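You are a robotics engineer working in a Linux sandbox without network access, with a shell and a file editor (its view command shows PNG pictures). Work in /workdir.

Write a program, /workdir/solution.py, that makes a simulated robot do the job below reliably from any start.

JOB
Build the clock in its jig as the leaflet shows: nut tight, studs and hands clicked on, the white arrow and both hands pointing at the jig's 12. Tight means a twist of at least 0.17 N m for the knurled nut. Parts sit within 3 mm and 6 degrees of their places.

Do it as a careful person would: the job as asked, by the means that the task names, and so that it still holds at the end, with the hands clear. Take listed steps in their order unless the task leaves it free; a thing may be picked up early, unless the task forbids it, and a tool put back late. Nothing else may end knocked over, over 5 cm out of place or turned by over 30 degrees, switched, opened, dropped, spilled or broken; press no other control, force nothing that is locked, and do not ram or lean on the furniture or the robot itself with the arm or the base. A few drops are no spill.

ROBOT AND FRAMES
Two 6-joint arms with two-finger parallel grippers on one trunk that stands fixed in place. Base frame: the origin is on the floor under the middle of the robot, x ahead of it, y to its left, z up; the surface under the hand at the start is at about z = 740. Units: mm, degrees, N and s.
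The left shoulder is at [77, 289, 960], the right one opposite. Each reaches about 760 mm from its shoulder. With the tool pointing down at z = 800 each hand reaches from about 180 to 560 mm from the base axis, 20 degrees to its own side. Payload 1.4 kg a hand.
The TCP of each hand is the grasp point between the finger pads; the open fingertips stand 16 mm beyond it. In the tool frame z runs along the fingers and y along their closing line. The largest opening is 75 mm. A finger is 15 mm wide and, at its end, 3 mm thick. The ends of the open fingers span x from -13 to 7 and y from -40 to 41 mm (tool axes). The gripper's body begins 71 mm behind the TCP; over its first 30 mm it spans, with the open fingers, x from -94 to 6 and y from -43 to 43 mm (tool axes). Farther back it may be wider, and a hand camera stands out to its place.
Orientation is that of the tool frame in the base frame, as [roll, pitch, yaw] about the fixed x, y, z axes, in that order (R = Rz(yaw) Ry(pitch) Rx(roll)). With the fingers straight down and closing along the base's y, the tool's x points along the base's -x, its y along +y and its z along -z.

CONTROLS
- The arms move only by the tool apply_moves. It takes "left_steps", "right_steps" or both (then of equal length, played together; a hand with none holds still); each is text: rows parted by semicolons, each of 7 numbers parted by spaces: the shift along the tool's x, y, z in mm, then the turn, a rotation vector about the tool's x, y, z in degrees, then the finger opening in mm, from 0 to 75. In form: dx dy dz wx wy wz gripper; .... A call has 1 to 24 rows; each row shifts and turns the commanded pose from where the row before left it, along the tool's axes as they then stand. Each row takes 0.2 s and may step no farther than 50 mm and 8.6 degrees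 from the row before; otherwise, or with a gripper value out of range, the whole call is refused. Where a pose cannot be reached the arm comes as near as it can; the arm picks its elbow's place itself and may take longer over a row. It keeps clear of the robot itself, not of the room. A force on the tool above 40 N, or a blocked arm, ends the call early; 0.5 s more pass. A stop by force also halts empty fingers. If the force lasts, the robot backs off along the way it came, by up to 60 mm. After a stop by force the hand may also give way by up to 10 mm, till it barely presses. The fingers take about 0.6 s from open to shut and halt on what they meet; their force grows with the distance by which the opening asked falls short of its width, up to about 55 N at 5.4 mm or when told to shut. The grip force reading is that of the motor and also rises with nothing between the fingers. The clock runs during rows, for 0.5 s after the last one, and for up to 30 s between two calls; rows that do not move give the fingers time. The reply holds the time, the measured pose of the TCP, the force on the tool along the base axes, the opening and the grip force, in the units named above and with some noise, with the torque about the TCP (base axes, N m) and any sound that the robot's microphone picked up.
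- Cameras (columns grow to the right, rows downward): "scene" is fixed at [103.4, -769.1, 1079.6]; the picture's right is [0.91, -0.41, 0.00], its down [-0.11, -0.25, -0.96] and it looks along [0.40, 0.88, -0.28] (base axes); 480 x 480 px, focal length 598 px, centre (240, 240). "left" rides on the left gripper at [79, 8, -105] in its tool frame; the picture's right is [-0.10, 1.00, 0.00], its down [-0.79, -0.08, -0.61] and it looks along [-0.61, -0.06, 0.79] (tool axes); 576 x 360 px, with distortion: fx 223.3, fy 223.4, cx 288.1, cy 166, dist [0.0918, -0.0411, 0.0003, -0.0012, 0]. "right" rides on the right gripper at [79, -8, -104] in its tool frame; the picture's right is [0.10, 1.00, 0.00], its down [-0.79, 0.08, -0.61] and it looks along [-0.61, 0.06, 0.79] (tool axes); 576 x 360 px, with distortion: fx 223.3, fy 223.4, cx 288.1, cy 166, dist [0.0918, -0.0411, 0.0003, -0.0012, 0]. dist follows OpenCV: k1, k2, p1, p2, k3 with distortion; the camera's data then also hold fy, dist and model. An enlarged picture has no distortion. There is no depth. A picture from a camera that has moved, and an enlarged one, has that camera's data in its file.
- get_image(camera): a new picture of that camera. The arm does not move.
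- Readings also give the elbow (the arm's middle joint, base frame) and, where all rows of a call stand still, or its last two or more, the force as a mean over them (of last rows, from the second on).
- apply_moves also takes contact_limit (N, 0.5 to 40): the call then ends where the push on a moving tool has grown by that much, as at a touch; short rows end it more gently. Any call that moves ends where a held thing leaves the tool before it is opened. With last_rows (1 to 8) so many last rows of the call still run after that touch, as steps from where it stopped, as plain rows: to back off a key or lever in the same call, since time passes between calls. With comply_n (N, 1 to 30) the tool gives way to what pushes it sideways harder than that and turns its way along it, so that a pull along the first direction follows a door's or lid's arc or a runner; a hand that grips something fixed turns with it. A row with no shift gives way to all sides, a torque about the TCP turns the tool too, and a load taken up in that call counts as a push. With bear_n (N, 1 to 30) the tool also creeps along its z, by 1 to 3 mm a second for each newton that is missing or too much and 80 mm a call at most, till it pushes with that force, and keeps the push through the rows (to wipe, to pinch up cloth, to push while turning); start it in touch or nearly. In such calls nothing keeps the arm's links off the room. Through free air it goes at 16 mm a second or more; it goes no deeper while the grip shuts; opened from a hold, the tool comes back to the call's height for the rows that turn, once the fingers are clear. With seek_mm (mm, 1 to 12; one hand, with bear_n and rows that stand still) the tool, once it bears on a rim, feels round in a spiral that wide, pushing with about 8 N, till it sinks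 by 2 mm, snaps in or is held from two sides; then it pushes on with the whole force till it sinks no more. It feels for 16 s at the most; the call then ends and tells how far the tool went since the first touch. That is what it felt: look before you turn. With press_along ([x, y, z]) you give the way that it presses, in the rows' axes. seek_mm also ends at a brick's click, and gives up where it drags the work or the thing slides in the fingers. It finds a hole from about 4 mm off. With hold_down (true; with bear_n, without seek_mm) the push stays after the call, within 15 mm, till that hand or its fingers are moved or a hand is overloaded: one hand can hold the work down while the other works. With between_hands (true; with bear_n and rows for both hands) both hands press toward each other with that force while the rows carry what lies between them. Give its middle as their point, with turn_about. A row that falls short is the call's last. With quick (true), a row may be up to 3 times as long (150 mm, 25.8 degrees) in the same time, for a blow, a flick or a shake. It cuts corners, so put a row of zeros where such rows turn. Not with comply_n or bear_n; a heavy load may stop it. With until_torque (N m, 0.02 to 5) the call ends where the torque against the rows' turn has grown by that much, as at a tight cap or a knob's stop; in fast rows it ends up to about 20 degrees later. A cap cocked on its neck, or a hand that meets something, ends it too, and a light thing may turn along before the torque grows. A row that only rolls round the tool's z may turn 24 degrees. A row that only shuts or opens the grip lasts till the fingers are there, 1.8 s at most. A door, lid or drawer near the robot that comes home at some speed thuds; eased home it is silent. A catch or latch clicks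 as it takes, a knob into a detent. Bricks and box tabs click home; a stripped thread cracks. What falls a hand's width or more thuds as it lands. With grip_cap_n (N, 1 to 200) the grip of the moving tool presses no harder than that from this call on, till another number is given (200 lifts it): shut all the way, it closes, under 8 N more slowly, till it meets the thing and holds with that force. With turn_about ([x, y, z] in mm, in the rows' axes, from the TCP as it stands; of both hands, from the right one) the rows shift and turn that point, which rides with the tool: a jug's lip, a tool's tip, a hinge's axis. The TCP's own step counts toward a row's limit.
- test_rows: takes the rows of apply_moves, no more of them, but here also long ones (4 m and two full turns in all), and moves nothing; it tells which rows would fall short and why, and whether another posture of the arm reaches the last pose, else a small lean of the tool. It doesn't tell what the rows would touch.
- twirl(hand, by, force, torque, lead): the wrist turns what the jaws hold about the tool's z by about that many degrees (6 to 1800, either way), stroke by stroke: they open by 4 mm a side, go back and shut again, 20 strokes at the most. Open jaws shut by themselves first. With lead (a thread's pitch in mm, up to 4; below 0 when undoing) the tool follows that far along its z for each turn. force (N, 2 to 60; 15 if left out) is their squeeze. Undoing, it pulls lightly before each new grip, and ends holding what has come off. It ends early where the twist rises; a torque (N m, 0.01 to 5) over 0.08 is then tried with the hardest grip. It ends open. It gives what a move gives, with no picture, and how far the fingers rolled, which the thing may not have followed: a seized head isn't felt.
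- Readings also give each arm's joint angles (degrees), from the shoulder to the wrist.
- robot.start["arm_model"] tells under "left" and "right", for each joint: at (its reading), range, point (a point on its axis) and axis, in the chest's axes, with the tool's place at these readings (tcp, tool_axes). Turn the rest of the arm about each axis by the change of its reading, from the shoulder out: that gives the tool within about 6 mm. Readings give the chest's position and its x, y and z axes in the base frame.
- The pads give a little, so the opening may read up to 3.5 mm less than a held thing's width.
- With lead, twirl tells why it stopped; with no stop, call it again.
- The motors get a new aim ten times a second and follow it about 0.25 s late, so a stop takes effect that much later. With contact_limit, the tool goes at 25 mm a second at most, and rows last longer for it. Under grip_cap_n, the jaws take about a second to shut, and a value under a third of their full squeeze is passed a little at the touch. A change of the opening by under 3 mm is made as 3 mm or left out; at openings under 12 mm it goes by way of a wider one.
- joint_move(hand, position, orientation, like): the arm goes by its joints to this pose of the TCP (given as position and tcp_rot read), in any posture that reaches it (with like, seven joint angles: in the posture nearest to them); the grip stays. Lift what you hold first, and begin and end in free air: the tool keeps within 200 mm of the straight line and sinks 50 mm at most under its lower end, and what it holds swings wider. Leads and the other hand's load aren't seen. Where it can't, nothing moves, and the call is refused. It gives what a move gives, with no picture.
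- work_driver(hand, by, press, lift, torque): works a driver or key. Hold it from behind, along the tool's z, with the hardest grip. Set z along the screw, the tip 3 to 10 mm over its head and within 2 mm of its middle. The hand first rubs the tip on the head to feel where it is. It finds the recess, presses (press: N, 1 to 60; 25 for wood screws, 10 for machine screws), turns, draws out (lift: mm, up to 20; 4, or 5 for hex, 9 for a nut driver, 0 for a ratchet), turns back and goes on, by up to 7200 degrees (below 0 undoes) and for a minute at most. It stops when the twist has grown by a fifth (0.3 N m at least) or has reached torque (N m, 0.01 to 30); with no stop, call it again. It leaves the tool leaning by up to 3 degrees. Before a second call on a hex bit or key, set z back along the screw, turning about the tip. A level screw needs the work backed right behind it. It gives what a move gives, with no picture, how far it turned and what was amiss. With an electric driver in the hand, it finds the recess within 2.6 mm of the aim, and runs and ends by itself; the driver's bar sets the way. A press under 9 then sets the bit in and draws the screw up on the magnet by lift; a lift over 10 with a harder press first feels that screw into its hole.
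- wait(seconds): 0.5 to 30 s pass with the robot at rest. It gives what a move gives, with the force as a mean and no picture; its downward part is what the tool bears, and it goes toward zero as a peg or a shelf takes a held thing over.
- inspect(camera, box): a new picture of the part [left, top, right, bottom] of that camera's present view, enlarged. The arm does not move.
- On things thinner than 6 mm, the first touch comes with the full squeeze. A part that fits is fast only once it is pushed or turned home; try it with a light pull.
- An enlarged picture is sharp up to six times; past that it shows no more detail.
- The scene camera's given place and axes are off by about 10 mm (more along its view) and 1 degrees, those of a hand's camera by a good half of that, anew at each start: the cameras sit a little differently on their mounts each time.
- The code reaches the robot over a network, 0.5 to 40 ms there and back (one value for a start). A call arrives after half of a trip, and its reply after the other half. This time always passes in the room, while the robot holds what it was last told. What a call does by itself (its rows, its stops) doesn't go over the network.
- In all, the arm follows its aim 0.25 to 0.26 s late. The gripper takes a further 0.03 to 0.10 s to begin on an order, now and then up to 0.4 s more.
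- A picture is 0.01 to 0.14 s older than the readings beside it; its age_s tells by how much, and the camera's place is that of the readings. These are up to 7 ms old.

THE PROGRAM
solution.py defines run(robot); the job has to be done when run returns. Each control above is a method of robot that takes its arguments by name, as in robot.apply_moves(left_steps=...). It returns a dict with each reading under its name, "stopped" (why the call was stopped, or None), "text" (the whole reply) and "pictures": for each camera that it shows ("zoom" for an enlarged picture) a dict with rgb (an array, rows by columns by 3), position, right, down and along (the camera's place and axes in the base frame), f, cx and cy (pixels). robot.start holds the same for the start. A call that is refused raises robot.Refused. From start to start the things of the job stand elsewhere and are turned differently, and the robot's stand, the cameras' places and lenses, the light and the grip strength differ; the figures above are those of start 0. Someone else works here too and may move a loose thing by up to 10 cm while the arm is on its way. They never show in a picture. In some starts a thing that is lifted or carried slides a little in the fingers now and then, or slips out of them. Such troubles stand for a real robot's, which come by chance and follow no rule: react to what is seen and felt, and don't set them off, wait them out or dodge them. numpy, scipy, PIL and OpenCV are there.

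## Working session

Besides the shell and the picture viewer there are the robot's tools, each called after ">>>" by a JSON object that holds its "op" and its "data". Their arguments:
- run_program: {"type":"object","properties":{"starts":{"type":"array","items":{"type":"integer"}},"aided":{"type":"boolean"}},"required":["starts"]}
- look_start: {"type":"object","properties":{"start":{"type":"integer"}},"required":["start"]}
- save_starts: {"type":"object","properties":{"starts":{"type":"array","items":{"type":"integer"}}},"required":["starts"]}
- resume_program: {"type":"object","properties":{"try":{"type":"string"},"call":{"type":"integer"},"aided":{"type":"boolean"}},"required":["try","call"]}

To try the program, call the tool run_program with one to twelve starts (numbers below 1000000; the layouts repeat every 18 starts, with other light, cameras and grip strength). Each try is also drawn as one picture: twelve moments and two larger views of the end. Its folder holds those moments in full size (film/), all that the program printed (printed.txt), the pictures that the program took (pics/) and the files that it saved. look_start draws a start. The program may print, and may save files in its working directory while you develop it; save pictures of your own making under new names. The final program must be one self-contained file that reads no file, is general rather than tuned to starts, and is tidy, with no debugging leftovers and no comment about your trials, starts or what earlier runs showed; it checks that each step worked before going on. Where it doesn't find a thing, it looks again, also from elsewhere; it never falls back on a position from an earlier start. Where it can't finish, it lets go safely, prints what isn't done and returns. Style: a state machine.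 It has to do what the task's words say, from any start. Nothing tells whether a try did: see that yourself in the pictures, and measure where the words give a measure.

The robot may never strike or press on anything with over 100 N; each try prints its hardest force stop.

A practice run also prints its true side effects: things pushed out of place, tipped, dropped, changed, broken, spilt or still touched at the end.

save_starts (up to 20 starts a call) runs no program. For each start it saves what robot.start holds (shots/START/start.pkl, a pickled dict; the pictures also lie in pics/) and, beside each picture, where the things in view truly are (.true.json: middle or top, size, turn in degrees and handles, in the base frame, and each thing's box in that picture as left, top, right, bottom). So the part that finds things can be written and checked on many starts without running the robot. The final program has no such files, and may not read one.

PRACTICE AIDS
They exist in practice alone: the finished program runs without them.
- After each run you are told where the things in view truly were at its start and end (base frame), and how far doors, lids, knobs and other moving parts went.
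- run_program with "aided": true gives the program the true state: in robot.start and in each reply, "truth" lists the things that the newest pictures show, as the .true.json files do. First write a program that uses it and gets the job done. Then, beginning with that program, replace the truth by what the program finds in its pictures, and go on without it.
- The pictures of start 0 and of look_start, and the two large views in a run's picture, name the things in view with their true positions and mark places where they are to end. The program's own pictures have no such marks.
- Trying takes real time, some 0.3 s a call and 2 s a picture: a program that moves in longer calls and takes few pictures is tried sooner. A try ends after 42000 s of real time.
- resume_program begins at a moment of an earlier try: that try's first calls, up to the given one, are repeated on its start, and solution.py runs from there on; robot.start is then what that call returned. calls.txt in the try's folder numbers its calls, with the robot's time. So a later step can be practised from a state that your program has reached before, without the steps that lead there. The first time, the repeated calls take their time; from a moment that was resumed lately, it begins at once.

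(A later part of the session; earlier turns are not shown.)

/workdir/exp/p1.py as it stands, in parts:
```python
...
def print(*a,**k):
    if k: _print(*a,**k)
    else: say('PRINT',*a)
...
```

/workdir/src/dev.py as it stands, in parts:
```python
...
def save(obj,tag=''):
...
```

>>> {"op": "run_program", "data": {"starts": [144,145,146,147,148,149,150,151,152,153,154,156]}}

```text
start 144: the program ran to its end; ended at 3436 s after 2123 calls; force stops 0; side effects: none; picture: runs/087_start144/film.png
truly, at the start (base frame, mm): clock jig middle [518.0, 140.0, 764.0], turned -90.0 degrees; clock movement middle [444.0, -337.0, 772.0], turned 74.0 degrees; rubber gasket middle [413.0, -263.0, 759.0], turned -90.0 degrees; poured clock face middle [497.0, 480.0, 782.0], turned -72.0 degrees; brass washer middle [348.0, -262.0, 758.0], turned -90.0 degrees; knurled nut middle [593.0, -168.0, 754.0], turned 44.0 degrees; quarter stud middle [289.0, -68.0, 748.0], turned 93.0 degrees; hour stud middle [377.0, -119.0, 759.0], turned -90.0 degrees; hour stud middle [420.0, -163.0, 759.0], turned -90.0 degrees; quarter stud middle [273.0, -215.0, 748.0], turned -90.0 degrees; hour stud middle [405.0, 12.0, 746.0], turned -23.0 degrees; hour stud middle [281.0, -110.0, 746.0], turned -115.0 degrees; quarter stud middle [376.0, -163.0, 759.0], turned -90.0 degrees; hour stud middle [457.0, -185.0, 755.0], turned -107.0 degrees; hour stud middle [398.0, -35.0, 748.0], turned 133.0 degrees; quarter stud middle [453.0, -126.0, 757.0], turned -123.0 degrees
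truly, at the end (base frame, mm): clock jig middle [514.0, 138.0, 764.0], turned -89.0 degrees; clock movement middle [511.0, 138.0, 790.0], turned -89.0 degrees; rubber gasket middle [504.0, 138.0, 780.0], turned 23.0 degrees; poured clock face middle [504.0, 139.0, 785.0], turned -87.0 degrees; brass washer middle [504.0, 138.0, 789.0], turned -89.0 degrees; knurled nut middle [503.0, 138.0, 795.0], turned 26.0 degrees; quarter stud middle [499.0, 222.0, 790.0], turned 111.0 degrees; hour stud middle [458.0, 209.0, 790.0], turned -48.0 degrees; hour stud middle [466.0, 64.0, 790.0], turned -69.0 degrees; quarter stud middle [509.0, 55.0, 790.0], turned -11.0 degrees; hour stud middle [574.0, 185.0, 790.0], turned 124.0 degrees; hour stud middle [542.0, 214.0, 790.0], turned -87.0 degrees; quarter stud middle [420.0, 134.0, 790.0], turned -56.0 degrees; hour stud middle [550.0, 68.0, 790.0], turned 107.0 degrees; hour stud middle [579.0, 101.0, 790.0], turned -167.0 degrees; quarter stud middle [588.0, 143.0, 790.0], turned -84.0 degrees
Trying again: the left arm was stopped: stopped in row 8 (left hand): the held thing left the tool; the commanded pose is now the measured one.
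The clock is built.

start 145: the program ran to its end; ended at 2139 s after 1350 calls; force stops 0; side effects: none; picture: runs/087_start145/film.png
truly, at the start (base frame, mm): clock jig middle [468.0, 240.0, 764.0], turned -90.0 degrees; clock movement middle [483.0, -5.0, 777.0], turned 82.0 degrees; rubber gasket middle [339.0, -152.0, 759.0], turned -93.0 degrees; poured clock face middle [382.0, 567.0, 782.0], turned -63.0 degrees; brass washer middle [274.0, -149.0, 758.0], turned -93.0 degrees; knurled nut middle [494.0, -60.0, 754.0], turned -93.0 degrees; quarter stud middle [225.0, 30.0, 748.0], turned -152.0 degrees; hour stud middle [308.0, -7.0, 759.0], turned -93.0 degrees; hour stud middle [376.0, -73.0, 755.0], turned -114.0 degrees; quarter stud middle [260.0, -93.0, 759.0], turned -93.0 degrees; hour stud middle [406.0, 101.0, 746.0], turned 48.0 degrees; hour stud middle [264.0, -5.0, 759.0], turned -93.0 degrees; quarter stud middle [306.0, -51.0, 759.0], turned -93.0 degrees; hour stud middle [348.0, -97.0, 759.0], turned -93.0 degrees; hour stud middle [265.0, 214.0, 746.0], turned -177.0 degrees; quarter stud middle [386.0, -26.0, 757.0], turned -42.0 degrees
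truly, at the end (base frame, mm): clock jig middle [468.0, 240.0, 764.0], turned -90.0 degrees; clock movement middle [465.0, 241.0, 790.0], turned -90.0 degrees; rubber gasket middle [457.0, 241.0, 780.0], turned -74.0 degrees; poured clock face middle [458.0, 241.0, 785.0], turned -90.0 degrees; brass washer middle [458.0, 241.0, 789.0], turned 72.0 degrees; knurled nut middle [457.0, 241.0, 795.0], turned -70.0 degrees; quarter stud middle [459.0, 325.0, 790.0], turned -64.0 degrees; hour stud middle [499.0, 167.0, 790.0], turned -63.0 degrees; hour stud middle [531.0, 282.0, 790.0], turned -61.0 degrees; quarter stud middle [457.0, 157.0, 790.0], turned -34.0 degrees; hour stud middle [530.0, 198.0, 790.0], turned -70.0 degrees; hour stud middle [416.0, 314.0, 790.0], turned -25.0 degrees; quarter stud middle [374.0, 241.0, 790.0], turned -42.0 degrees; hour stud middle [386.0, 283.0, 790.0], turned -47.0 degrees; hour stud middle [415.0, 168.0, 790.0], turned -120.0 degrees; quarter stud middle [542.0, 240.0, 790.0], turned -5.0 degrees
The clock is built.

start 146: the program ran to its end; ended at 2827 s after 1662 calls; force stops 0; side effects: none; picture: runs/087_start146/film.png
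truly, at the start (base frame, mm): clock jig middle [618.0, 190.0, 764.0], turned -90.0 degrees; clock movement middle [643.0, -68.0, 777.0], turned 95.0 degrees; rubber gasket middle [501.0, -222.0, 759.0], turned -89.0 degrees; poured clock face middle [565.0, 448.0, 782.0], turned -63.0 degrees; brass washer middle [436.0, -224.0, 758.0], turned -89.0 degrees; knurled nut middle [618.0, -127.0, 754.0], turned -92.0 degrees; quarter stud middle [384.0, 54.0, 748.0], turned 173.0 degrees; hour stud middle [460.0, -79.0, 759.0], turned -89.0 degrees; hour stud middle [541.0, -120.0, 755.0], turned -26.0 degrees; quarter stud middle [376.0, -180.0, 748.0], turned 94.0 degrees; hour stud middle [577.0, 53.0, 746.0], turned 90.0 degrees; hour stud middle [378.0, -85.0, 746.0], turned 168.0 degrees; quarter stud middle [461.0, -123.0, 759.0], turned -89.0 degrees; hour stud middle [506.0, -166.0, 759.0], turned -89.0 degrees; hour stud middle [532.0, 40.0, 746.0], turned 98.0 degrees; quarter stud middle [504.0, -78.0, 759.0], turned -89.0 degrees
truly, at the end (base frame, mm): clock jig middle [618.0, 190.0, 764.0], turned -90.0 degrees; clock movement middle [615.0, 191.0, 790.0], turned -90.0 degrees; rubber gasket middle [608.0, 190.0, 780.0], turned -38.0 degrees; poured clock face middle [607.0, 191.0, 785.0], turned -89.0 degrees; brass washer middle [608.0, 190.0, 789.0], turned -66.0 degrees; knurled nut middle [607.0, 191.0, 795.0], turned -61.0 degrees; quarter stud middle [523.0, 189.0, 790.0], turned -157.0 degrees; hour stud middle [566.0, 117.0, 790.0], turned -70.0 degrees; hour stud middle [650.0, 119.0, 790.0], turned 158.0 degrees; quarter stud middle [691.0, 192.0, 790.0], turned -128.0 degrees; hour stud middle [681.0, 150.0, 790.0], turned -164.0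 degrees; hour stud middle [564.0, 263.0, 790.0], turned -127.0 degrees; quarter stud middle [609.0, 107.0, 790.0], turned -60.0 degrees; hour stud middle [679.0, 234.0, 790.0], turned 150.0 degrees; quarter stud middle [606.0, 275.0, 790.0], turned -49.0 degrees; hour stud middle [648.0, 264.0, 790.0], turned 105.0 degrees
Trying again: the left arm was stopped: stopped in row 1 (left hand): the held thing left the tool; the commanded pose is now the measured one.
Trying again: the left arm was stopped: stopped in row 20 (left hand): the held thing left the tool; the commanded pose is now the measured one.
The clock is built.

start 147: the program ran to its end; ended at 2767 s after 1648 calls; force stops 0; side effects: none; picture: runs/087_start147/film.png
truly, at the start (base frame, mm): clock jig middle [502.0, 119.0, 764.0], turned 83.0 degrees; clock movement middle [532.0, -76.0, 775.0], turned -104.0 degrees; rubber gasket middle [403.0, -310.0, 759.0], turned -90.0 degrees; poured clock face middle [452.0, 440.0, 782.0], turned -78.0 degrees; brass washer middle [338.0, -310.0, 758.0], turned -90.0 degrees; knurled nut middle [558.0, -238.0, 754.0], turned 44.0 degrees; quarter stud middle [267.0, -135.0, 748.0], turned 123.0 degrees; hour stud middle [365.0, -166.0, 759.0], turned -90.0 degrees; hour stud middle [462.0, -220.0, 755.0], turned 136.0 degrees; quarter stud middle [263.0, -262.0, 748.0], turned 178.0 degrees; hour stud middle [399.0, -19.0, 746.0], turned -95.0 degrees; hour stud middle [321.0, -166.0, 759.0], turned -90.0 degrees; quarter stud middle [365.0, -210.0, 759.0], turned -90.0 degrees; hour stud middle [438.0, -264.0, 755.0], turned 23.0 degrees; hour stud middle [330.0, 42.0, 746.0], turned -173.0 degrees; quarter stud middle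 [435.0, -161.0, 757.0], turned -175.0 degrees
truly, at the end (base frame, mm): clock jig middle [502.0, 119.0, 764.0], turned 83.0 degrees; clock movement middle [504.0, 119.0, 790.0], turned 83.0 degrees; rubber gasket middle [511.0, 117.0, 780.0], turned -14.0 degrees; poured clock face middle [511.0, 118.0, 785.0], turned 82.0 degrees; brass washer middle [511.0, 118.0, 789.0], turned -15.0 degrees; knurled nut middle [512.0, 118.0, 795.0], turned 62.0 degrees; quarter stud middle [523.0, 202.0, 790.0], turned 176.0 degrees; hour stud middle [460.0, 52.0, 790.0], turned -76.0 degrees; hour stud middle [543.0, 41.0, 790.0], turned -114.0 degrees; quarter stud middle [500.0, 35.0, 790.0], turned 150.0 degrees; hour stud middle [578.0, 67.0, 790.0], turned 136.0 degrees; hour stud middle [563.0, 185.0, 790.0], turned -30.0 degrees; quarter stud middle [428.0, 130.0, 790.0], turned -58.0 degrees; hour stud middle [589.0, 150.0, 790.0], turned -124.0 degrees; hour stud middle [480.0, 196.0, 790.0], turned 76.0 degrees; quarter stud middle [594.0, 107.0, 790.0], turned -139.0 degrees
Trying again: the right arm was stopped: stopped in row 5 (right hand): the held thing left the tool; the commanded pose is now the measured one.
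The clock is built.

start 148: the program ran to its end; ended at 2383 s after 1430 calls; force stops 0; side effects: none; picture: runs/087_start148/film.png
truly, at the start (base frame, mm): clock jig middle [416.0, 202.0, 764.0], turned 103.0 degrees; clock movement middle [423.0, -307.0, 768.0], turned 62.0 degrees; rubber gasket middle [353.0, -210.0, 759.0], turned -90.0 degrees; poured clock face middle [411.0, 512.0, 782.0], turned -64.0 degrees; brass washer middle [288.0, -210.0, 758.0], turned -90.0 degrees; knurled nut middle [471.0, -123.0, 754.0], turned 25.0 degrees; quarter stud middle [260.0, 39.0, 748.0], turned 84.0 degrees; hour stud middle [315.0, -66.0, 759.0], turned -90.0 degrees; hour stud middle [401.0, -136.0, 755.0], turned 83.0 degrees; quarter stud middle [271.0, -154.0, 759.0], turned -90.0 degrees; hour stud middle [361.0, 41.0, 746.0], turned -86.0 degrees; hour stud middle [224.0, -24.0, 746.0], turned 43.0 degrees; quarter stud middle [315.0, -110.0, 759.0], turned -90.0 degrees; hour stud middle [359.0, -154.0, 759.0], turned -90.0 degrees; hour stud middle [314.0, 10.0, 755.0], turned 50.0 degrees; quarter stud middle [390.0, -82.0, 757.0], turned 50.0 degrees
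truly, at the end (base frame, mm): clock jig middle [416.0, 202.0, 764.0], turned 103.0 degrees; clock movement middle [417.0, 202.0, 790.0], turned 103.0 degrees; rubber gasket middle [425.0, 204.0, 780.0], turned -53.0 degrees; poured clock face middle [425.0, 204.0, 785.0], turned 104.0 degrees; brass washer middle [425.0, 205.0, 789.0], turned -27.0 degrees; knurled nut middle [425.0, 204.0, 795.0], turned 33.0 degrees; quarter stud middle [446.0, 123.0, 790.0], turned 127.0 degrees; hour stud middle [365.0, 146.0, 790.0], turned -67.0 degrees; hour stud middle [403.0, 124.0, 790.0], turned 114.0 degrees; quarter stud middle [405.0, 286.0, 790.0], turned -26.0 degrees; hour stud middle [484.0, 144.0, 790.0], turned 128.0 degrees; hour stud middle [448.0, 285.0, 790.0], turned 74.0 degrees; quarter stud middle [344.0, 184.0, 790.0], turned -52.0 degrees; hour stud middle [345.0, 227.0, 790.0], turned -38.0 degrees; hour stud middle [486.0, 263.0, 790.0], turned 72.0 degrees; quarter stud middle [507.0, 225.0, 790.0], turned 83.0 degrees
The clock is built.

start 149: the program ran to its end; ended at 3492 s after 1944 calls; force stops 0; side effects: none; picture: runs/087_start149/film.png
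truly, at the start (base frame, mm): clock jig middle [618.0, 190.0, 764.0], turned -90.0 degrees; clock movement middle [541.0, -349.0, 768.0], turned 165.0 degrees; rubber gasket middle [503.0, -210.0, 759.0], turned -90.0 degrees; poured clock face middle [544.0, 514.0, 782.0], turned -55.0 degrees; brass washer middle [438.0, -210.0, 758.0], turned -90.0 degrees; knurled nut middle [621.0, -121.0, 754.0], turned -31.0 degrees; quarter stud middle [370.0, -28.0, 748.0], turned -65.0 degrees; hour stud middle [465.0, -66.0, 759.0], turned -90.0 degrees; quarter stud middle [378.0, -169.0, 748.0], turned 176.0 degrees; hour stud middle [446.0, 108.0, 746.0], turned -171.0 degrees; hour stud middle [362.0, -67.0, 746.0], turned -92.0 degrees; quarter stud middle [465.0, -110.0, 759.0], turned -90.0 degrees; hour stud middle [509.0, -154.0, 759.0], turned -90.0 degrees; hour stud middle [482.0, 52.0, 746.0], turned -68.0 degrees; quarter stud middle [509.0, -66.0, 759.0], turned -90.0 degrees; hour stud middle [381.0, -111.0, 746.0], turned 88.0 degrees
truly, at the end (base frame, mm): clock jig middle [618.0, 190.0, 764.0], turned -90.0 degrees; clock movement middle [616.0, 191.0, 790.0], turned -90.0 degrees; rubber gasket middle [608.0, 190.0, 780.0], turned -40.0 degrees; poured clock face middle [607.0, 191.0, 785.0], turned -91.0 degrees; brass washer middle [607.0, 191.0, 789.0], turned 148.0 degrees; knurled nut middle [608.0, 190.0, 795.0], turned 4.0 degrees; quarter stud middle [691.0, 189.0, 790.0], turned 58.0 degrees; hour stud middle [567.0, 264.0, 790.0], turned -51.0 degrees; hour stud middle [679.0, 147.0, 790.0], turned 116.0 degrees; quarter stud middle [609.0, 275.0, 790.0], turned -137.0 degrees; hour stud middle [563.0, 119.0, 790.0], turned 121.0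 degrees; hour stud middle [533.0, 150.0, 790.0], turned 131.0 degrees; quarter stud middle [523.0, 193.0, 790.0], turned -57.0 degrees; hour stud middle [535.0, 234.0, 790.0], turned -35.0 degrees; hour stud middle [681.0, 231.0, 790.0], turned -25.0 degrees; quarter stud middle [605.0, 107.0, 790.0], turned -71.0 degrees
Trying again: the hour hand has moved.
The clock is built.

start 150: the program ran to its end; ended at 2655 s after 1621 calls; force stops 0; side effects: none; picture: runs/087_start150/film.png
truly, at the start (base frame, mm): clock jig middle [544.0, 144.0, 764.0], turned -92.0 degrees; clock movement middle [594.0, -334.0, 768.0], turned 103.0 degrees; rubber gasket middle [415.0, -212.0, 759.0], turned -89.0 degrees; poured clock face middle [437.0, 550.0, 782.0], turned -55.0 degrees; brass washer middle [350.0, -213.0, 758.0], turned -89.0 degrees; knurled nut middle [515.0, -126.0, 754.0], turned 57.0 degrees; quarter stud middle [294.0, 81.0, 748.0], turned 30.0 degrees; hour stud middle [375.0, -69.0, 759.0], turned -89.0 degrees; hour stud middle [420.0, -112.0, 759.0], turned -89.0 degrees; quarter stud middle [333.0, -157.0, 759.0], turned -89.0 degrees; hour stud middle [468.0, -35.0, 755.0], turned 56.0 degrees; hour stud middle [276.0, -53.0, 746.0], turned 41.0 degrees; quarter stud middle [376.0, -113.0, 759.0], turned -89.0 degrees; hour stud middle [421.0, -156.0, 759.0], turned -89.0 degrees; hour stud middle [375.0, -25.0, 759.0], turned -89.0 degrees; quarter stud middle [419.0, -68.0, 759.0], turned -89.0 degrees
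truly, at the end (base frame, mm): clock jig middle [544.0, 144.0, 764.0], turned -92.0 degrees; clock movement middle [541.0, 144.0, 790.0], turned -92.0 degrees; rubber gasket middle [534.0, 145.0, 780.0], turned -40.0 degrees; poured clock face middle [533.0, 144.0, 785.0], turned -92.0 degrees; brass washer middle [533.0, 144.0, 789.0], turned -26.0 degrees; knurled nut middle [533.0, 144.0, 795.0], turned 59.0 degrees; quarter stud middle [617.0, 141.0, 790.0], turned -6.0 degrees; hour stud middle [488.0, 74.0, 790.0], turned -66.0 degrees; hour stud middle [463.0, 190.0, 790.0], turned -53.0 degrees; quarter stud middle [530.0, 61.0, 790.0], turned -60.0 degrees; hour stud middle [604.0, 99.0, 790.0], turned -120.0 degrees; hour stud middle [572.0, 70.0, 790.0], turned -132.0 degrees; quarter stud middle [450.0, 148.0, 790.0], turned -60.0 degrees; hour stud middle [459.0, 106.0, 790.0], turned -60.0 degrees; hour stud middle [495.0, 219.0, 790.0], turned -45.0 degrees; quarter stud middle [537.0, 228.0, 790.0], turned -53.0 degrees
Trying again: the quarter stud has moved.
Trying again: the hour stud has moved.
Trying again: the hour stud has moved.
Trying again: the right arm was stopped: stopped in row 8 (right hand): the held thing left the tool; the commanded pose is now the measured one.
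Trying again: the hour stud has moved.
The clock is built.

start 151: the program ran to its end; ended at 2503 s after 1510 calls; force stops 0; side effects: none; picture: runs/087_start151/film.png
truly, at the start (base frame, mm): clock jig middle [568.0, 190.0, 764.0], turned -90.0 degrees; clock movement middle [621.0, -38.0, 777.0], turned 65.0 degrees; rubber gasket middle [453.0, -210.0, 759.0], turned -90.0 degrees; poured clock face middle [545.0, 525.0, 782.0], turned -59.0 degrees; brass washer middle [388.0, -210.0, 758.0], turned -90.0 degrees; knurled nut middle [603.0, -110.0, 754.0], turned -90.0 degrees; quarter stud middle [350.0, 29.0, 748.0], turned -1.0 degrees; hour stud middle [415.0, -66.0, 759.0], turned -90.0 degrees; hour stud middle [459.0, -110.0, 759.0], turned -90.0 degrees; quarter stud middle [371.0, -154.0, 759.0], turned -90.0 degrees; hour stud middle [482.0, 61.0, 746.0], turned -86.0 degrees; hour stud middle [324.0, -65.0, 746.0], turned -111.0 degrees; quarter stud middle [415.0, -110.0, 759.0], turned -90.0 degrees; hour stud middle [459.0, -154.0, 759.0], turned -90.0 degrees; hour stud middle [365.0, 69.0, 746.0], turned 138.0 degrees; quarter stud middle [459.0, -66.0, 759.0], turned -90.0 degrees
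truly, at the end (base frame, mm): clock jig middle [568.0, 190.0, 764.0], turned -90.0 degrees; clock movement middle [565.0, 191.0, 790.0], turned -90.0 degrees; rubber gasket middle [557.0, 191.0, 780.0], turned -43.0 degrees; poured clock face middle [558.0, 191.0, 785.0], turned -90.0 degrees; brass washer middle [558.0, 190.0, 789.0], turned -73.0 degrees; knurled nut middle [557.0, 191.0, 795.0], turned -80.0 degrees; quarter stud middle [642.0, 191.0, 790.0], turned -51.0 degrees; hour stud middle [600.0, 264.0, 790.0], turned -49.0 degrees; quarter stud middle [474.0, 190.0, 790.0], turned -51.0 degrees; hour stud middle [601.0, 118.0, 790.0], turned 142.0 degrees; hour stud middle [486.0, 149.0, 790.0], turned 109.0 degrees; quarter stud middle [558.0, 275.0, 790.0], turned -49.0 degrees; hour stud middle [631.0, 149.0, 790.0], turned -51.0 degrees; hour stud middle [631.0, 233.0, 790.0], turned -77.0 degrees; quarter stud middle [559.0, 107.0, 790.0], turned -67.0 degrees; hour stud middle [485.0, 233.0, 790.0], turned 146.0 degrees
The clock is built.

start 152: the program ran to its end; ended at 2113 s after 1350 calls; force stops 0; side effects: none; picture: runs/087_start152/film.png
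truly, at the start (base frame, mm): clock jig middle [432.0, 262.0, 764.0], turned -8.0 degrees; clock movement middle [488.0, 43.0, 777.0], turned -161.0 degrees; rubber gasket middle [360.0, -147.0, 759.0], turned -91.0 degrees; poured clock face middle [429.0, 560.0, 782.0], turned -71.0 degrees; brass washer middle [295.0, -145.0, 758.0], turned -91.0 degrees; knurled nut middle [512.0, -50.0, 754.0], turned -91.0 degrees; quarter stud middle [255.0, 89.0, 748.0], turned -144.0 degrees; hour stud middle [325.0, -2.0, 759.0], turned -91.0 degrees; hour stud middle [368.0, -47.0, 759.0], turned -91.0 degrees; quarter stud middle [222.0, -91.0, 748.0], turned 146.0 degrees; hour stud middle [429.0, 94.0, 748.0], turned 95.0 degrees; hour stud middle [209.0, 41.0, 746.0], turned 78.0 degrees; quarter stud middle [324.0, -46.0, 759.0], turned -91.0 degrees; hour stud middle [383.0, -119.0, 755.0], turned -178.0 degrees; hour stud middle [325.0, 42.0, 759.0], turned -91.0 degrees; quarter stud middle [412.0, -31.0, 757.0], turned -42.0 degrees
truly, at the end (base frame, mm): clock jig middle [432.0, 262.0, 764.0], turned -8.0 degrees; clock movement middle [431.0, 260.0, 790.0], turned -8.0 degrees; rubber gasket middle [430.0, 252.0, 780.0], turned -58.0 degrees; poured clock face middle [431.0, 251.0, 785.0], turned -5.0 degrees; brass washer middle [431.0, 251.0, 789.0], turned 71.0 degrees; knurled nut middle [430.0, 252.0, 795.0], turned -72.0 degrees; quarter stud middle [347.0, 259.0, 790.0], turned -81.0 degrees; hour stud middle [396.0, 328.0, 790.0], turned -31.0 degrees; hour stud middle [382.0, 183.0, 790.0], turned -56.0 degrees; quarter stud middle [439.0, 335.0, 790.0], turned -130.0 degrees; hour stud middle [354.0, 216.0, 790.0], turned 96.0 degrees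; hour stud middle [499.0, 203.0, 790.0], turned -56.0 degrees; quarter stud middle [423.0, 168.0, 790.0], turned -56.0 degrees; hour stud middle [507.0, 286.0, 790.0], turned 91.0 degrees; hour stud middle [466.0, 175.0, 790.0], turned -61.0 degrees; quarter stud middle [514.0, 243.0, 790.0], turned -9.0 degrees
The clock is built.

start 153: the program ran to its end; ended at 2413 s after 1459 calls; force stops 0; side effects: none; picture: runs/087_start153/film.png
truly, at the start (base frame, mm): clock jig middle [525.0, 245.0, 764.0], turned -54.0 degrees; clock movement middle [662.0, -6.0, 774.0], turned 99.0 degrees; rubber gasket middle [453.0, -160.0, 759.0], turned -90.0 degrees; poured clock face middle [515.0, 573.0, 782.0], turned -66.0 degrees; brass washer middle [388.0, -160.0, 758.0], turned -90.0 degrees; knurled nut middle [573.0, -56.0, 754.0], turned -42.0 degrees; quarter stud middle [322.0, 50.0, 748.0], turned 104.0 degrees; hour stud middle [415.0, -16.0, 759.0], turned -90.0 degrees; hour stud middle [504.0, -66.0, 755.0], turned 178.0 degrees; quarter stud middle [311.0, -87.0, 748.0], turned -147.0 degrees; hour stud middle [509.0, 75.0, 746.0], turned -61.0 degrees; hour stud middle [334.0, -1.0, 746.0], turned -148.0 degrees; quarter stud middle [415.0, -60.0, 759.0], turned -90.0 degrees; hour stud middle [459.0, -104.0, 759.0], turned -90.0 degrees; hour stud middle [430.0, 73.0, 746.0], turned -58.0 degrees; quarter stud middle [508.0, -24.0, 757.0], turned -134.0 degrees
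truly, at the end (base frame, mm): clock jig middle [525.0, 245.0, 764.0], turned -54.0 degrees; clock movement middle [523.0, 244.0, 790.0], turned -54.0 degrees; rubber gasket middle [516.0, 239.0, 780.0], turned -20.0 degrees; poured clock face middle [517.0, 240.0, 785.0], turned -51.0 degrees; brass washer middle [517.0, 240.0, 789.0], turned -40.0 degrees; knurled nut middle [516.0, 239.0, 795.0], turned -25.0 degrees; quarter stud middle [451.0, 187.0, 790.0], turned 133.0 degrees; hour stud middle [438.0, 270.0, 790.0], turned -54.0 degrees; hour stud middle [595.0, 210.0, 790.0], turned 121.0 degrees; quarter stud middle [582.0, 293.0, 790.0], turned 138.0 degrees; hour stud middle [547.0, 318.0, 790.0], turned -14.0 degrees; hour stud middle [487.0, 161.0, 790.0], turned -139.0 degrees; quarter stud middle [464.0, 305.0, 790.0], turned -61.0 degrees; hour stud middle [434.0, 227.0, 790.0], turned -60.0 degrees; hour stud middle [504.0, 323.0, 790.0], turned 68.0 degrees; quarter stud middle [570.0, 174.0, 790.0], turned -115.0 degrees
The clock is built.

start 154: the program ran to its end; ended at 2785 s after 1711 calls; force stops 0; side effects: none; picture: runs/087_start154/film.png
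truly, at the start (base frame, mm): clock jig middle [573.0, 199.0, 764.0], turned 8.0 degrees; clock movement middle [656.0, -8.0, 775.0], turned 23.0 degrees; rubber gasket middle [453.0, -210.0, 759.0], turned -90.0 degrees; poured clock face middle [515.0, 531.0, 782.0], turned -61.0 degrees; brass washer middle [388.0, -210.0, 758.0], turned -90.0 degrees; knurled nut middle [603.0, -110.0, 754.0], turned -90.0 degrees; quarter stud middle [355.0, 72.0, 748.0], turned 134.0 degrees; hour stud middle [415.0, -66.0, 759.0], turned -90.0 degrees; hour stud middle [495.0, -121.0, 755.0], turned -103.0 degrees; quarter stud middle [371.0, -154.0, 759.0], turned -90.0 degrees; hour stud middle [412.0, 67.0, 746.0], turned -7.0 degrees; hour stud middle [318.0, -64.0, 746.0], turned -126.0 degrees; quarter stud middle [415.0, -110.0, 759.0], turned -90.0 degrees; hour stud middle [459.0, -154.0, 759.0], turned -90.0 degrees; hour stud middle [419.0, 7.0, 755.0], turned 90.0 degrees; quarter stud middle [486.0, -78.0, 757.0], turned -110.0 degrees
truly, at the end (base frame, mm): clock jig middle [572.0, 199.0, 764.0], turned 8.0 degrees; clock movement middle [572.0, 198.0, 790.0], turned 8.0 degrees; rubber gasket middle [574.0, 190.0, 780.0], turned -48.0 degrees; poured clock face middle [573.0, 190.0, 785.0], turned 6.0 degrees; brass washer middle [573.0, 190.0, 789.0], turned 158.0 degrees; knurled nut middle [573.0, 190.0, 795.0], turned -77.0 degrees; quarter stud middle [564.0, 273.0, 790.0], turned 170.0 degrees; hour stud middle [524.0, 257.0, 790.0], turned -46.0 degrees; hour stud middle [497.0, 224.0, 790.0], turned 134.0 degrees; quarter stud middle [657.0, 199.0, 790.0], turned -47.0 degrees; hour stud middle [540.0, 113.0, 790.0], turned -96.0 degrees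; hour stud middle [623.0, 122.0, 790.0], turned 126.0 degrees; quarter stud middle [583.0, 106.0, 790.0], turned -54.0 degrees; hour stud middle [641.0, 239.0, 790.0], turned -45.0 degrees; hour stud middle [506.0, 140.0, 790.0], turned -106.0 degrees; quarter stud middle [490.0, 181.0, 790.0], turned -80.0 degrees
The clock is built.

start 156: the program ran to its end; ended at 3315 s after 1971 calls; force stops 0; side effects: none; picture: runs/087_start156/film.png
truly, at the start (base frame, mm): clock jig middle [522.0, 188.0, 764.0], turned -19.0 degrees; clock movement middle [623.0, -180.0, 772.0], turned 102.0 degrees; rubber gasket middle [403.0, -210.0, 759.0], turned -90.0 degrees; poured clock face middle [426.0, 534.0, 782.0], turned -63.0 degrees; brass washer middle [338.0, -210.0, 758.0], turned -90.0 degrees; knurled nut middle [504.0, -86.0, 754.0], turned 149.0 degrees; quarter stud middle [281.0, -12.0, 748.0], turned -104.0 degrees; hour stud middle [365.0, -66.0, 759.0], turned -90.0 degrees; hour stud middle [438.0, -116.0, 755.0], turned -65.0 degrees; quarter stud middle [262.0, -188.0, 748.0], turned -66.0 degrees; hour stud middle [407.0, 30.0, 746.0], turned 129.0 degrees; hour stud middle [321.0, -66.0, 759.0], turned -90.0 degrees; quarter stud middle [365.0, -110.0, 759.0], turned -90.0 degrees; hour stud middle [409.0, -154.0, 759.0], turned -90.0 degrees; hour stud middle [379.0, 8.0, 755.0], turned 14.0 degrees; quarter stud middle [409.0, -66.0, 759.0], turned -90.0 degrees
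truly, at the end (base frame, mm): clock jig middle [522.0, 189.0, 764.0], turned -19.0 degrees; rubber gasket middle [519.0, 179.0, 780.0], turned -13.0 degrees; poured clock face middle [519.0, 180.0, 785.0], turned -19.0 degrees; brass washer middle [519.0, 179.0, 789.0], turned 69.0 degrees; knurled nut middle [519.0, 179.0, 795.0], turned 145.0 degrees; quarter stud middle [440.0, 207.0, 790.0], turned -61.0 degrees; hour stud middle [456.0, 125.0, 790.0], turned -60.0 degrees; hour stud middle [583.0, 234.0, 790.0], turned 145.0 degrees; quarter stud middle [599.0, 152.0, 790.0], turned -83.0 degrees; hour stud middle [602.0, 195.0, 790.0], turned -158.0 degrees; hour stud middle [437.0, 164.0, 790.0], turned -61.0 degrees; quarter stud middle [492.0, 100.0, 790.0], turned -61.0 degrees; hour stud middle [574.0, 116.0, 790.0], turned -59.0 degrees; hour stud middle [504.0, 262.0, 790.0], turned 136.0 degrees; quarter stud middle [547.0, 259.0, 790.0], turned -80.0 degrees; hour stud middle [464.0, 243.0, 790.0], turned 72.0 degrees
Trying again: the hour stud has moved.
Trying again: the hour stud has turned too far between the fingers.
The clock is built.
```

```bash
cd /workdir && cmp solution.py old/solution_final_087.py && cmp solution.py runs/087_start156/solution.py && echo same; for d in runs/087_start*; do echo "== $d"; cat $d/printed.txt | cut -c1-110; grep -oE "thud|crack|pop" $d/calls.txt | sort | uniq -c; done; cat exp/handangle.py; python3 exp/handangle.py 087
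```

```text
same
== runs/087_start144
Trying again: the left arm was stopped: stopped in row 8 (left hand): the held thing left the tool; the comman
The clock is built.
== runs/087_start145
The clock is built.
== runs/087_start146
Trying again: the left arm was stopped: stopped in row 1 (left hand): the held thing left the tool; the comman
Trying again: the left arm was stopped: stopped in row 20 (left hand): the held thing left the tool; the comma
The clock is built.
== runs/087_start147
Trying again: the right arm was stopped: stopped in row 5 (right hand): the held thing left the tool; the comm
The clock is built.
== runs/087_start148
The clock is built.
== runs/087_start149
Trying again: the hour hand has moved.
The clock is built.
== runs/087_start150
Trying again: the quarter stud has moved.
Trying again: the hour stud has moved.
Trying again: the hour stud has moved.
Trying again: the right arm was stopped: stopped in row 8 (right hand): the held thing left the tool; the comm
Trying again: the hour stud has moved.
The clock is built.
== runs/087_start151
The clock is built.
== runs/087_start152
The clock is built.
== runs/087_start153
The clock is built.
== runs/087_start154
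The clock is built.
== runs/087_start156
Trying again: the hour stud has moved.
Trying again: the hour stud has turned too far between the fingers.
The clock is built.
"""Independent check: direction of the two hands and of the arrow against the line through the brass studs."""
import sys,glob,os,json
import numpy as np, cv2
from PIL import Image, ImageDraw
run=sys.argv[1]
ds=sorted(glob.glob(f'runs/{run}_start*'),key=lambda d:int(d.split('start')[-1]))
def rect(p,z,c,half=120,res=3):
    j=json.load(open(p[:-4]+'.json')); im=np.array(Image.open(p).convert('RGB'))
    n=2*half*res
    u,v=np.meshgrid(np.arange(n),np.arange(n))
    P=np.stack([c[0]+half-v/res,c[1]+half-u/res,np.full(u.shape,z)],-1)-np.array(j['position'])
    x,y,w=P@np.array(j['right']),P@np.array(j['down']),P@np.array(j['along'])
    return cv2.remap(im,(j['cx']+j['f']*x/w).astype('f4'),(j['cy']+j['f']*y/w).astype('f4'),cv2.INTER_LINEAR)
def ground(p,z):
    j=json.load(open(p[:-4]+'.json')); im=Image.open(p)
    d=np.array(j['along'])+np.array(j['right'])*(im.size[0]/2-j['cx'])/j['f']+np.array(j['down'])*(im.size[1]/2-j['cy'])/j['f']
    o=np.array(j['position']); return o+d*(z-o[2])/d[2]
def axis(m):
    n,l,s,c=cv2.connectedComponentsWithStats(m.astype('u1'))
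    if n<2: return None
    k=1+np.argmax(s[1:,4]); ys,xs=np.nonzero(l==k)
    P=np.c_[xs,ys].astype(float); mu=P.mean(0); w,V=np.linalg.eigh(np.cov((P-mu).T)); d=V[:,1]
    t=(P-mu)@d
    if abs(t.min())>abs(t.max()): d=-d;t=-t
    # blade only
    B=P[t>t.min()+0.3*(t.max()-t.min())]; mb=B.mean(0); d2=np.linalg.eigh(np.cov((B-mb).T))[1][:,1]
    d2*=np.sign(d2@d)
    return mb,d2,t.max()-t.min()
tiles=[]
for d in ds:
    ps=sorted(glob.glob(d+'/pics/*_zoom.png'),key=lambda p:int(os.path.basename(p).split('_')[0]))
    best=None
    for p in ps[-14:][::-1]:
        j=json.load(open(p[:-4]+'.json'))
        if j['f']<1.0*min(json.load(open(q[:-4]+'.json'))['f'] for q in ps[-14:])+1: best=p;break
    c=ground(best,790)
    hi=rect(best,815,c); lo=rect(best,796,c)
    hsv=cv2.cvtColor(hi,cv2.COLOR_RGB2HSV)
    a=axis((hsv[...,0]>27)&(hsv[...,0]<45)&(hsv[...,1]>110)&(hsv[...,2]>110))
    im=Image.fromarray(lo); dr=ImageDraw.Draw(im)
    if a is not None:
        m,v,L=a; dr.line([*(m-v*500),*(m+v*500)],fill=(255,0,0),width=1)
    dr.text((4,4),d.split('start')[-1],fill=(255,255,0))
    tiles.append(im.resize((500,500)))
cols=4
out=Image.new('RGB',(500*cols,500*((len(tiles)+cols-1)//cols)))
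for i,t in enumerate(tiles): out.paste(t,((i%cols)*500,(i//cols)*500))
out.save('view/a.png')
```

View /workdir/view/a.png

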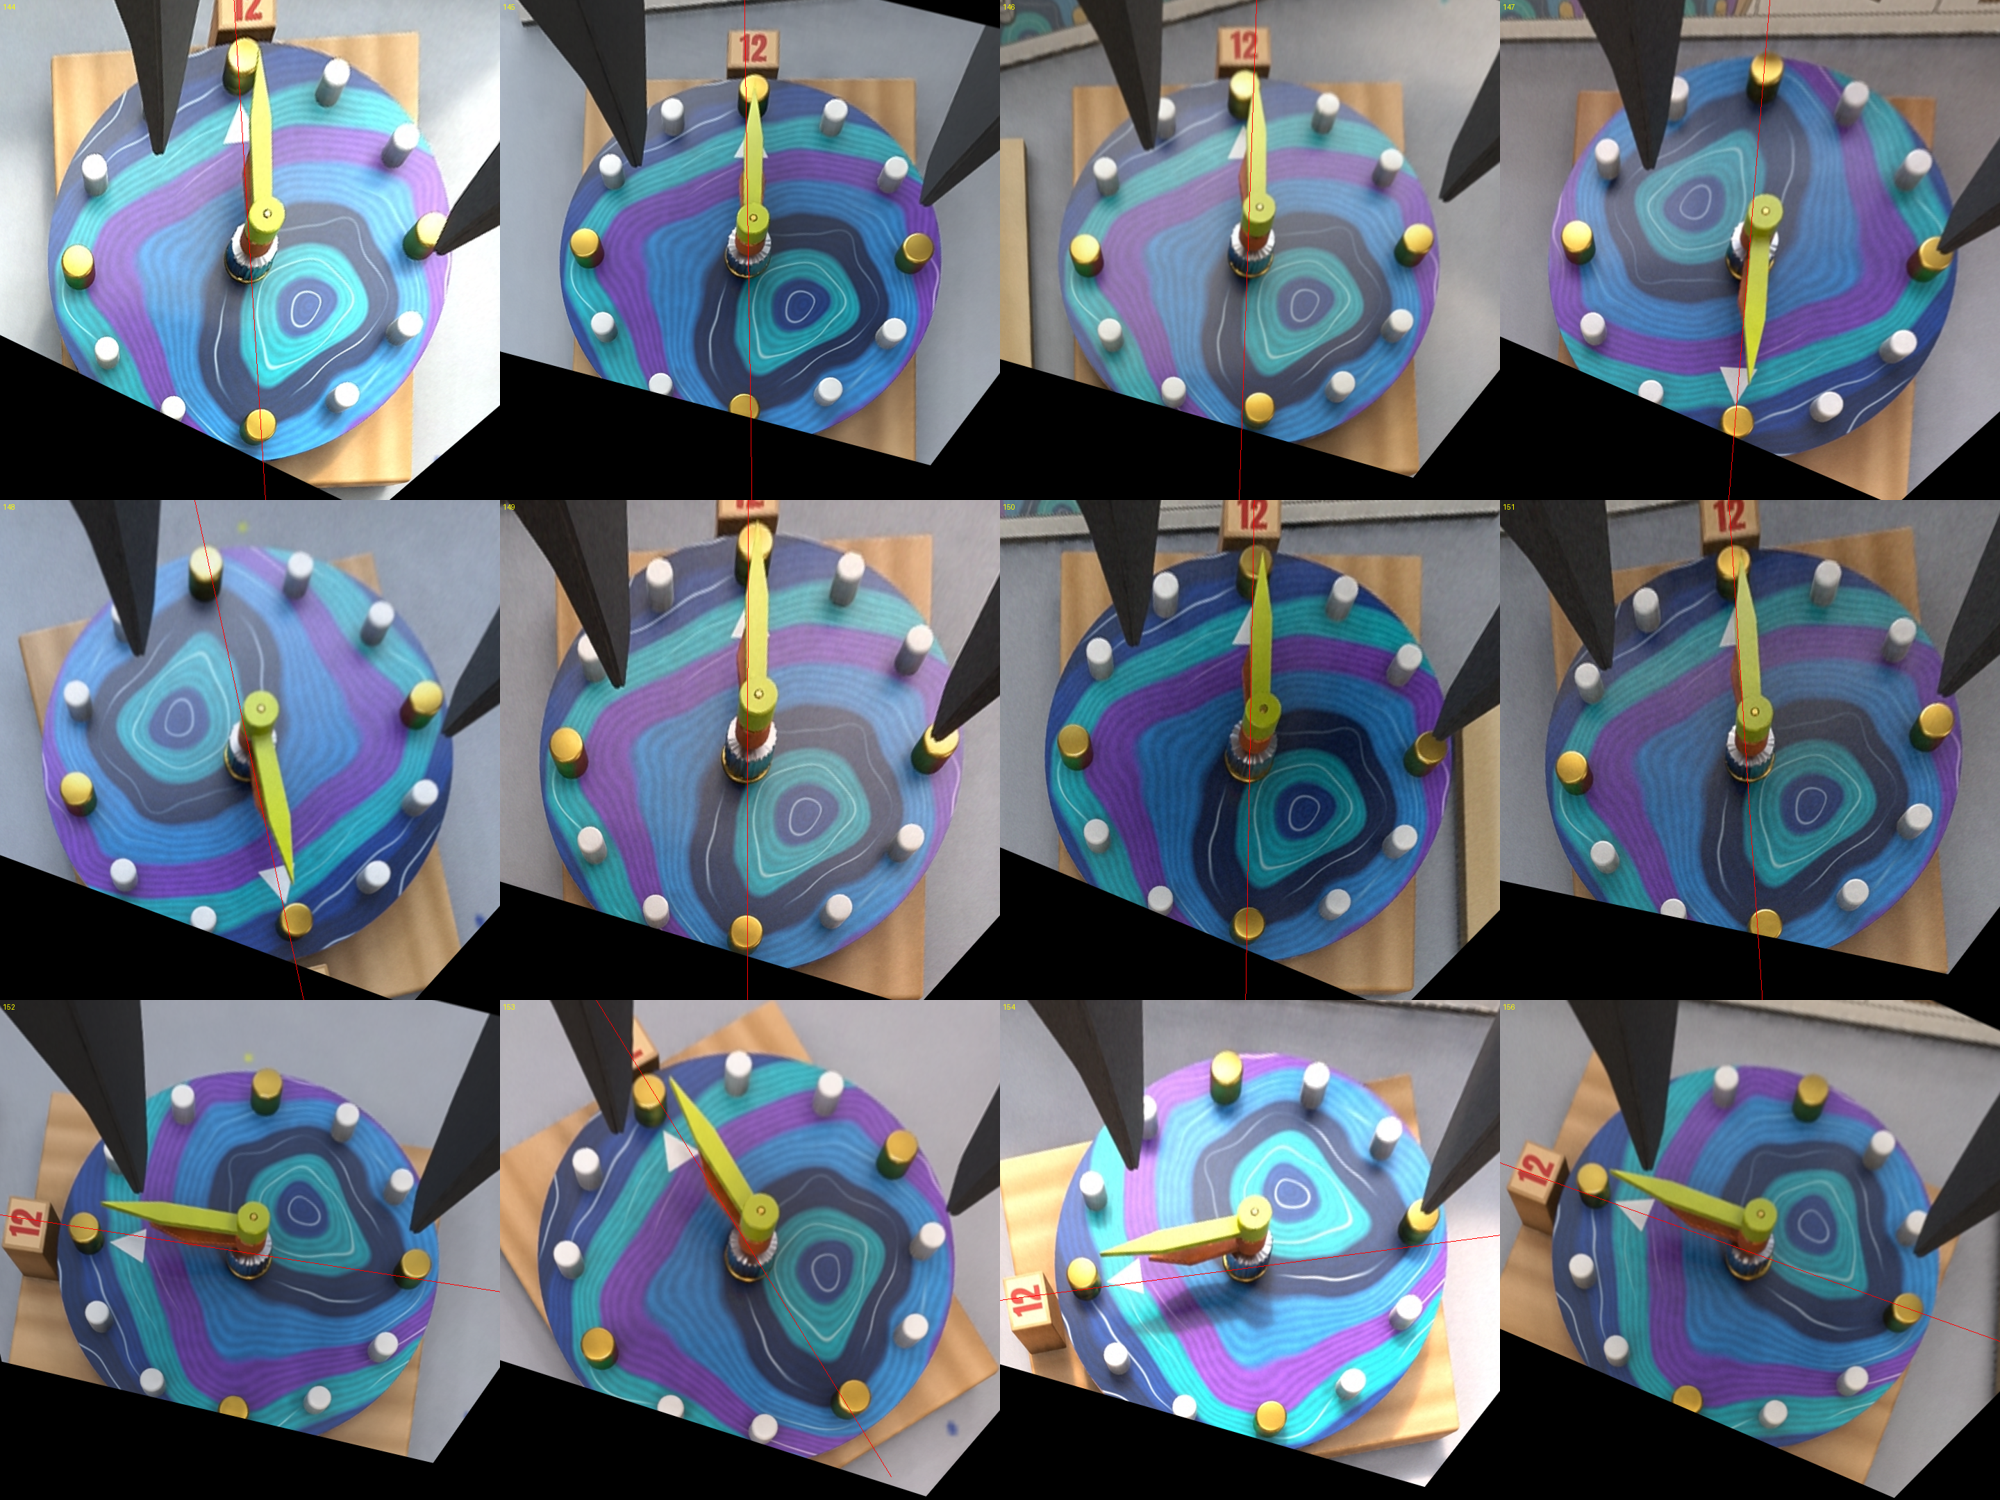

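```bash
cd /workdir && sed -n '/^class NutDriver/,$p' src/face.py; head -c 600 runs/087_start144/calls.txt; echo; grep -n "until_torque" runs/087_start144/calls.txt | tail -4 | cut -c1-250; cat exp/endpics.py; ls runs/087_start144 runs/087_start144/film; for s in 132 133 134 135 136 137 138 140 141 142 143 155; do echo $s snaps $(grep -c "heard:.*snap" runs/086_start$s/log.txt) pops $(grep -c "heard:.*pop" runs/086_start$s/log.txt) $(grep TURN runs/086_start$s/log.txt | tail -2 | awk '{print $4,$5,$6,"|"}'); done
```

```text
class NutDriver:
    """Screws the nut down with the fingers, stroke by stroke."""

    def __init__(self, cell, nut):
        self.cell, self.nut = cell, nut
        nut.pose = cell.face.pose @ NUT_SEAT
        self.arm, self.poses = self.best_stroke(at(nut.pose) + 4 * UP)

    def best_stroke(self, point):
        """The arm and the poses of the longest easy stroke, clockwise round the nut."""
        ways = []
        for arm, tilt in itertools.product(self.cell.arms, range(0, 46, 5)):
            headings = bearing(point - at(arm.foot)) + np.arange(120, -121, -7.5)
            poses = np.array([pinch(point, heading, tilt) for heading in headings])
            easy = room(arm.solve_roughly(poses)) > 5
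            easy[easy] = [self.cell.free(arm, pose, NUTS.opening, 2, [self.nut]) for pose in poses[easy]]
            for good, run in itertools.groupby(range(len(poses)), key=lambda i: easy[i]):
                run = list(run)
                spare = max(0, len(run) - 25) // 2
                ways += [(min(len(run), 25) - abs(tilt - 10) / 5, arm, poses[run[spare:spare + 25]])] * int(good)
        if not ways:
            raise Trouble('no hand gets at the nut')
        return max(ways, key=lambda way: way[0])[1:]

    def grip(self):
        """Takes hold of the nut at the beginning of the stroke."""
        arm = self.arm
        now = np.abs(self.poses - arm.pose())[:, :3, :3].sum(axis=(1, 2)).argmin()
        arm.send([arm.solve(pose) + arm.bias for pose in self.poses[now::-1]])
        arm.reach(self.poses[0], 2, 2.5)
        arm.set_opening(0, grip_cap_n=25)
        if abs(arm.gap - NUTS.width) > 3:
            raise Trouble('the fingers missed the nut')

    def turn(self, poses, **options):
        """Turns the nut through these poses; tells whether it went all the way."""
        arm = self.arm
        path = [arm.solve(pose) + arm.bias for pose in poses]
        try:
            arm.send([joints + arm.lean(joints, (0, 0, -2)) for joints in path], grip_cap_n=200, **options)
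        except Trouble:
            return False
        return True

    def stroke(self):
        """Turns the nut on; where it resists, feels in small steps whether it is tight."""
        arm, twist = self.arm, 0
        self.grip()
        if not self.turn(self.poses[1:], until_torque=SNUG):
            arm.set_opening(NUTS.opening)
            self.grip()
            for pose in self.poses[1:7]:
                if twist > TIGHT or not self.turn([pose]):
                    break
                twist = arm.torque[2]
            arm.relax()
        arm.set_opening(NUTS.opening)
        return twist > TIGHT

    def screw(self):
        """Goes on till the nut is tight, which it tells, or till the loose face has crept off the 12."""
        cell, arm, middle = self.cell, self.arm, self.poses[len(self.poses) // 2]
        arm.opening = NUTS.opening
        cell.go(arm, raised(middle, HOVER))
        arm.reach(middle, tries=1)
        for _ in range(round(2700 / 7.5 / len(self.poses))):
            tight = self.stroke()
            if tight or not -2 < yaw_of(inverse(cell.jig.pose) @ cell.refit(arm, cell.face, 8, (0, -3, 3))) < 3:
                break
        arm.relax()
        arm.glide(raised(arm.pose(), HOVER), 7)
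        return tight
1 0.7 s joint_move
2 1.4 s joint_move
3 4.6 s apply_moves
4 5.3 s joint_move
5 7.8 s apply_moves
6 8.5 s joint_move
7 8.5 s inspect
8 11.3 s apply_moves
9 12.0 s joint_move
10 12.0 s inspect
11 13.4 s inspect
12 16.0 s apply_moves
13 16.8 s joint_move
14 16.8 s inspect
15 20.8 s apply_moves
16 21.5 s joint_move
17 21.5 s inspect
18 21.8 s inspect
19 25.4 s apply_moves
20 26.1 s joint_move
21 26.1 s inspect
22 26.7 s inspect
23 31.8 s apply_moves
24 32.5 s joint_move
25 32.5 s inspect
26 38.1 s apply_moves
27 39.6 s apply_moves
28 40.3 s joint_move
29 40.3 s inspect
30 43.2 s apply_moves
31 43.
import sys,glob,os,re
from PIL import Image, ImageDraw
run=sys.argv[1]; back=int(sys.argv[2]) if len(sys.argv)>2 else 1
ds=sorted(glob.glob(f'runs/{run}_start*'),key=lambda d:int(d.split('start')[-1]))
if len(sys.argv)>3: ds=[d for d in ds if d.split('start')[-1] in sys.argv[3:]]
S=400; cols=4 if len(ds)>6 else 3
if len(ds)<=6: S=520
rows=(len(ds)+cols-1)//cols
out=Image.new('RGB',(S*cols,S*rows))
for i,d in enumerate(ds):
    ps=sorted(glob.glob(d+'/pics/*_zoom.png'),key=lambda p:int(os.path.basename(p).split('_')[0]))
    im=Image.open(ps[-back]).convert('RGB'); im.thumbnail((S,S))
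    ImageDraw.Draw(im).text((4,4),d.split('start')[-1]+' '+os.path.basename(ps[-back]),fill=(255,255,0))
    out.paste(im,((i%cols)*S,(i//cols)*S))
out.save('view/a.png')
runs/087_start144:
calls.txt
film
film.png
pics
printed.txt
solution.py

runs/087_start144/film:
00_0s.png
01_76s.png
02_170s.png
03_328s.png
04_623s.png
05_867s.png
06_1195s.png
07_1637s.png
08_2239s.png
09_2619s.png
10_3060s.png
11_3436s.png
132 snaps 14 pops 0 1 True 0.26 | 1 True 0.40 |
133 snaps 14 pops 0 1 True 0.22 | 1 True 0.55 |
134 snaps 14 pops 0 1 True 0.30 | 1 True 0.47 |
135 snaps 14 pops 0 1 True 0.32 | 1 True 0.44 |
136 snaps 14 pops 0 1 True 0.33 | 1 True 0.40 |
137 snaps 14 pops 0 1 True 0.25 | 1 True 0.43 |
138 snaps 14 pops 0 1 True 0.30 | 1 True 0.54 |
140 snaps 14 pops 0 1 True 0.17 | 1 True 0.41 |
141 snaps 14 pops 0 1 True 0.26 | 1 True 0.35 |
142 snaps 14 pops 0 1 True 0.17 | 1 True 0.38 |
143 snaps 14 pops 0 1 True 0.30 | 1 True 0.41 |
155 snaps 14 pops 0 1 True 0.26 | 1 True 0.43 |
```

```bash
cd /workdir && python3 exp/endpics.py 087; python3 -c "
from PIL import Image; print(Image.open('view/a.png').size)"
```

```text
(1600, 1200)
```

```bash
cd /workdir && grep -n "TIGHT\b\|SNUG" src/*.py | head -3; python3 - <<'EOF'
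import glob
from PIL import Image, ImageDraw
ds=sorted(glob.glob('runs/087_start*'))
W,H=480,360
out=Image.new('RGB',(W*4,H*3))
for i,d in enumerate(ds):
    im=Image.open(sorted(glob.glob(d+'/film/*.png'))[-1]).convert('RGB'); im.thumbnail((W,H))
    ImageDraw.Draw(im).text((4,16),d[-3:],fill=(255,0,0)); out.paste(im,((i%4)*W,(i//4)*H))
out.save('view/ends_087.png')
EOF
```

```text
src/face.py:183:SNUG, TIGHT = 0.25, 0.33    # N m; twice what is asked, as the reading holds some friction
src/face.py:235:        if not self.turn(self.poses[1:], until_torque=SNUG):
src/face.py:239:                if twist > TIGHT or not self.turn([pose]):
```

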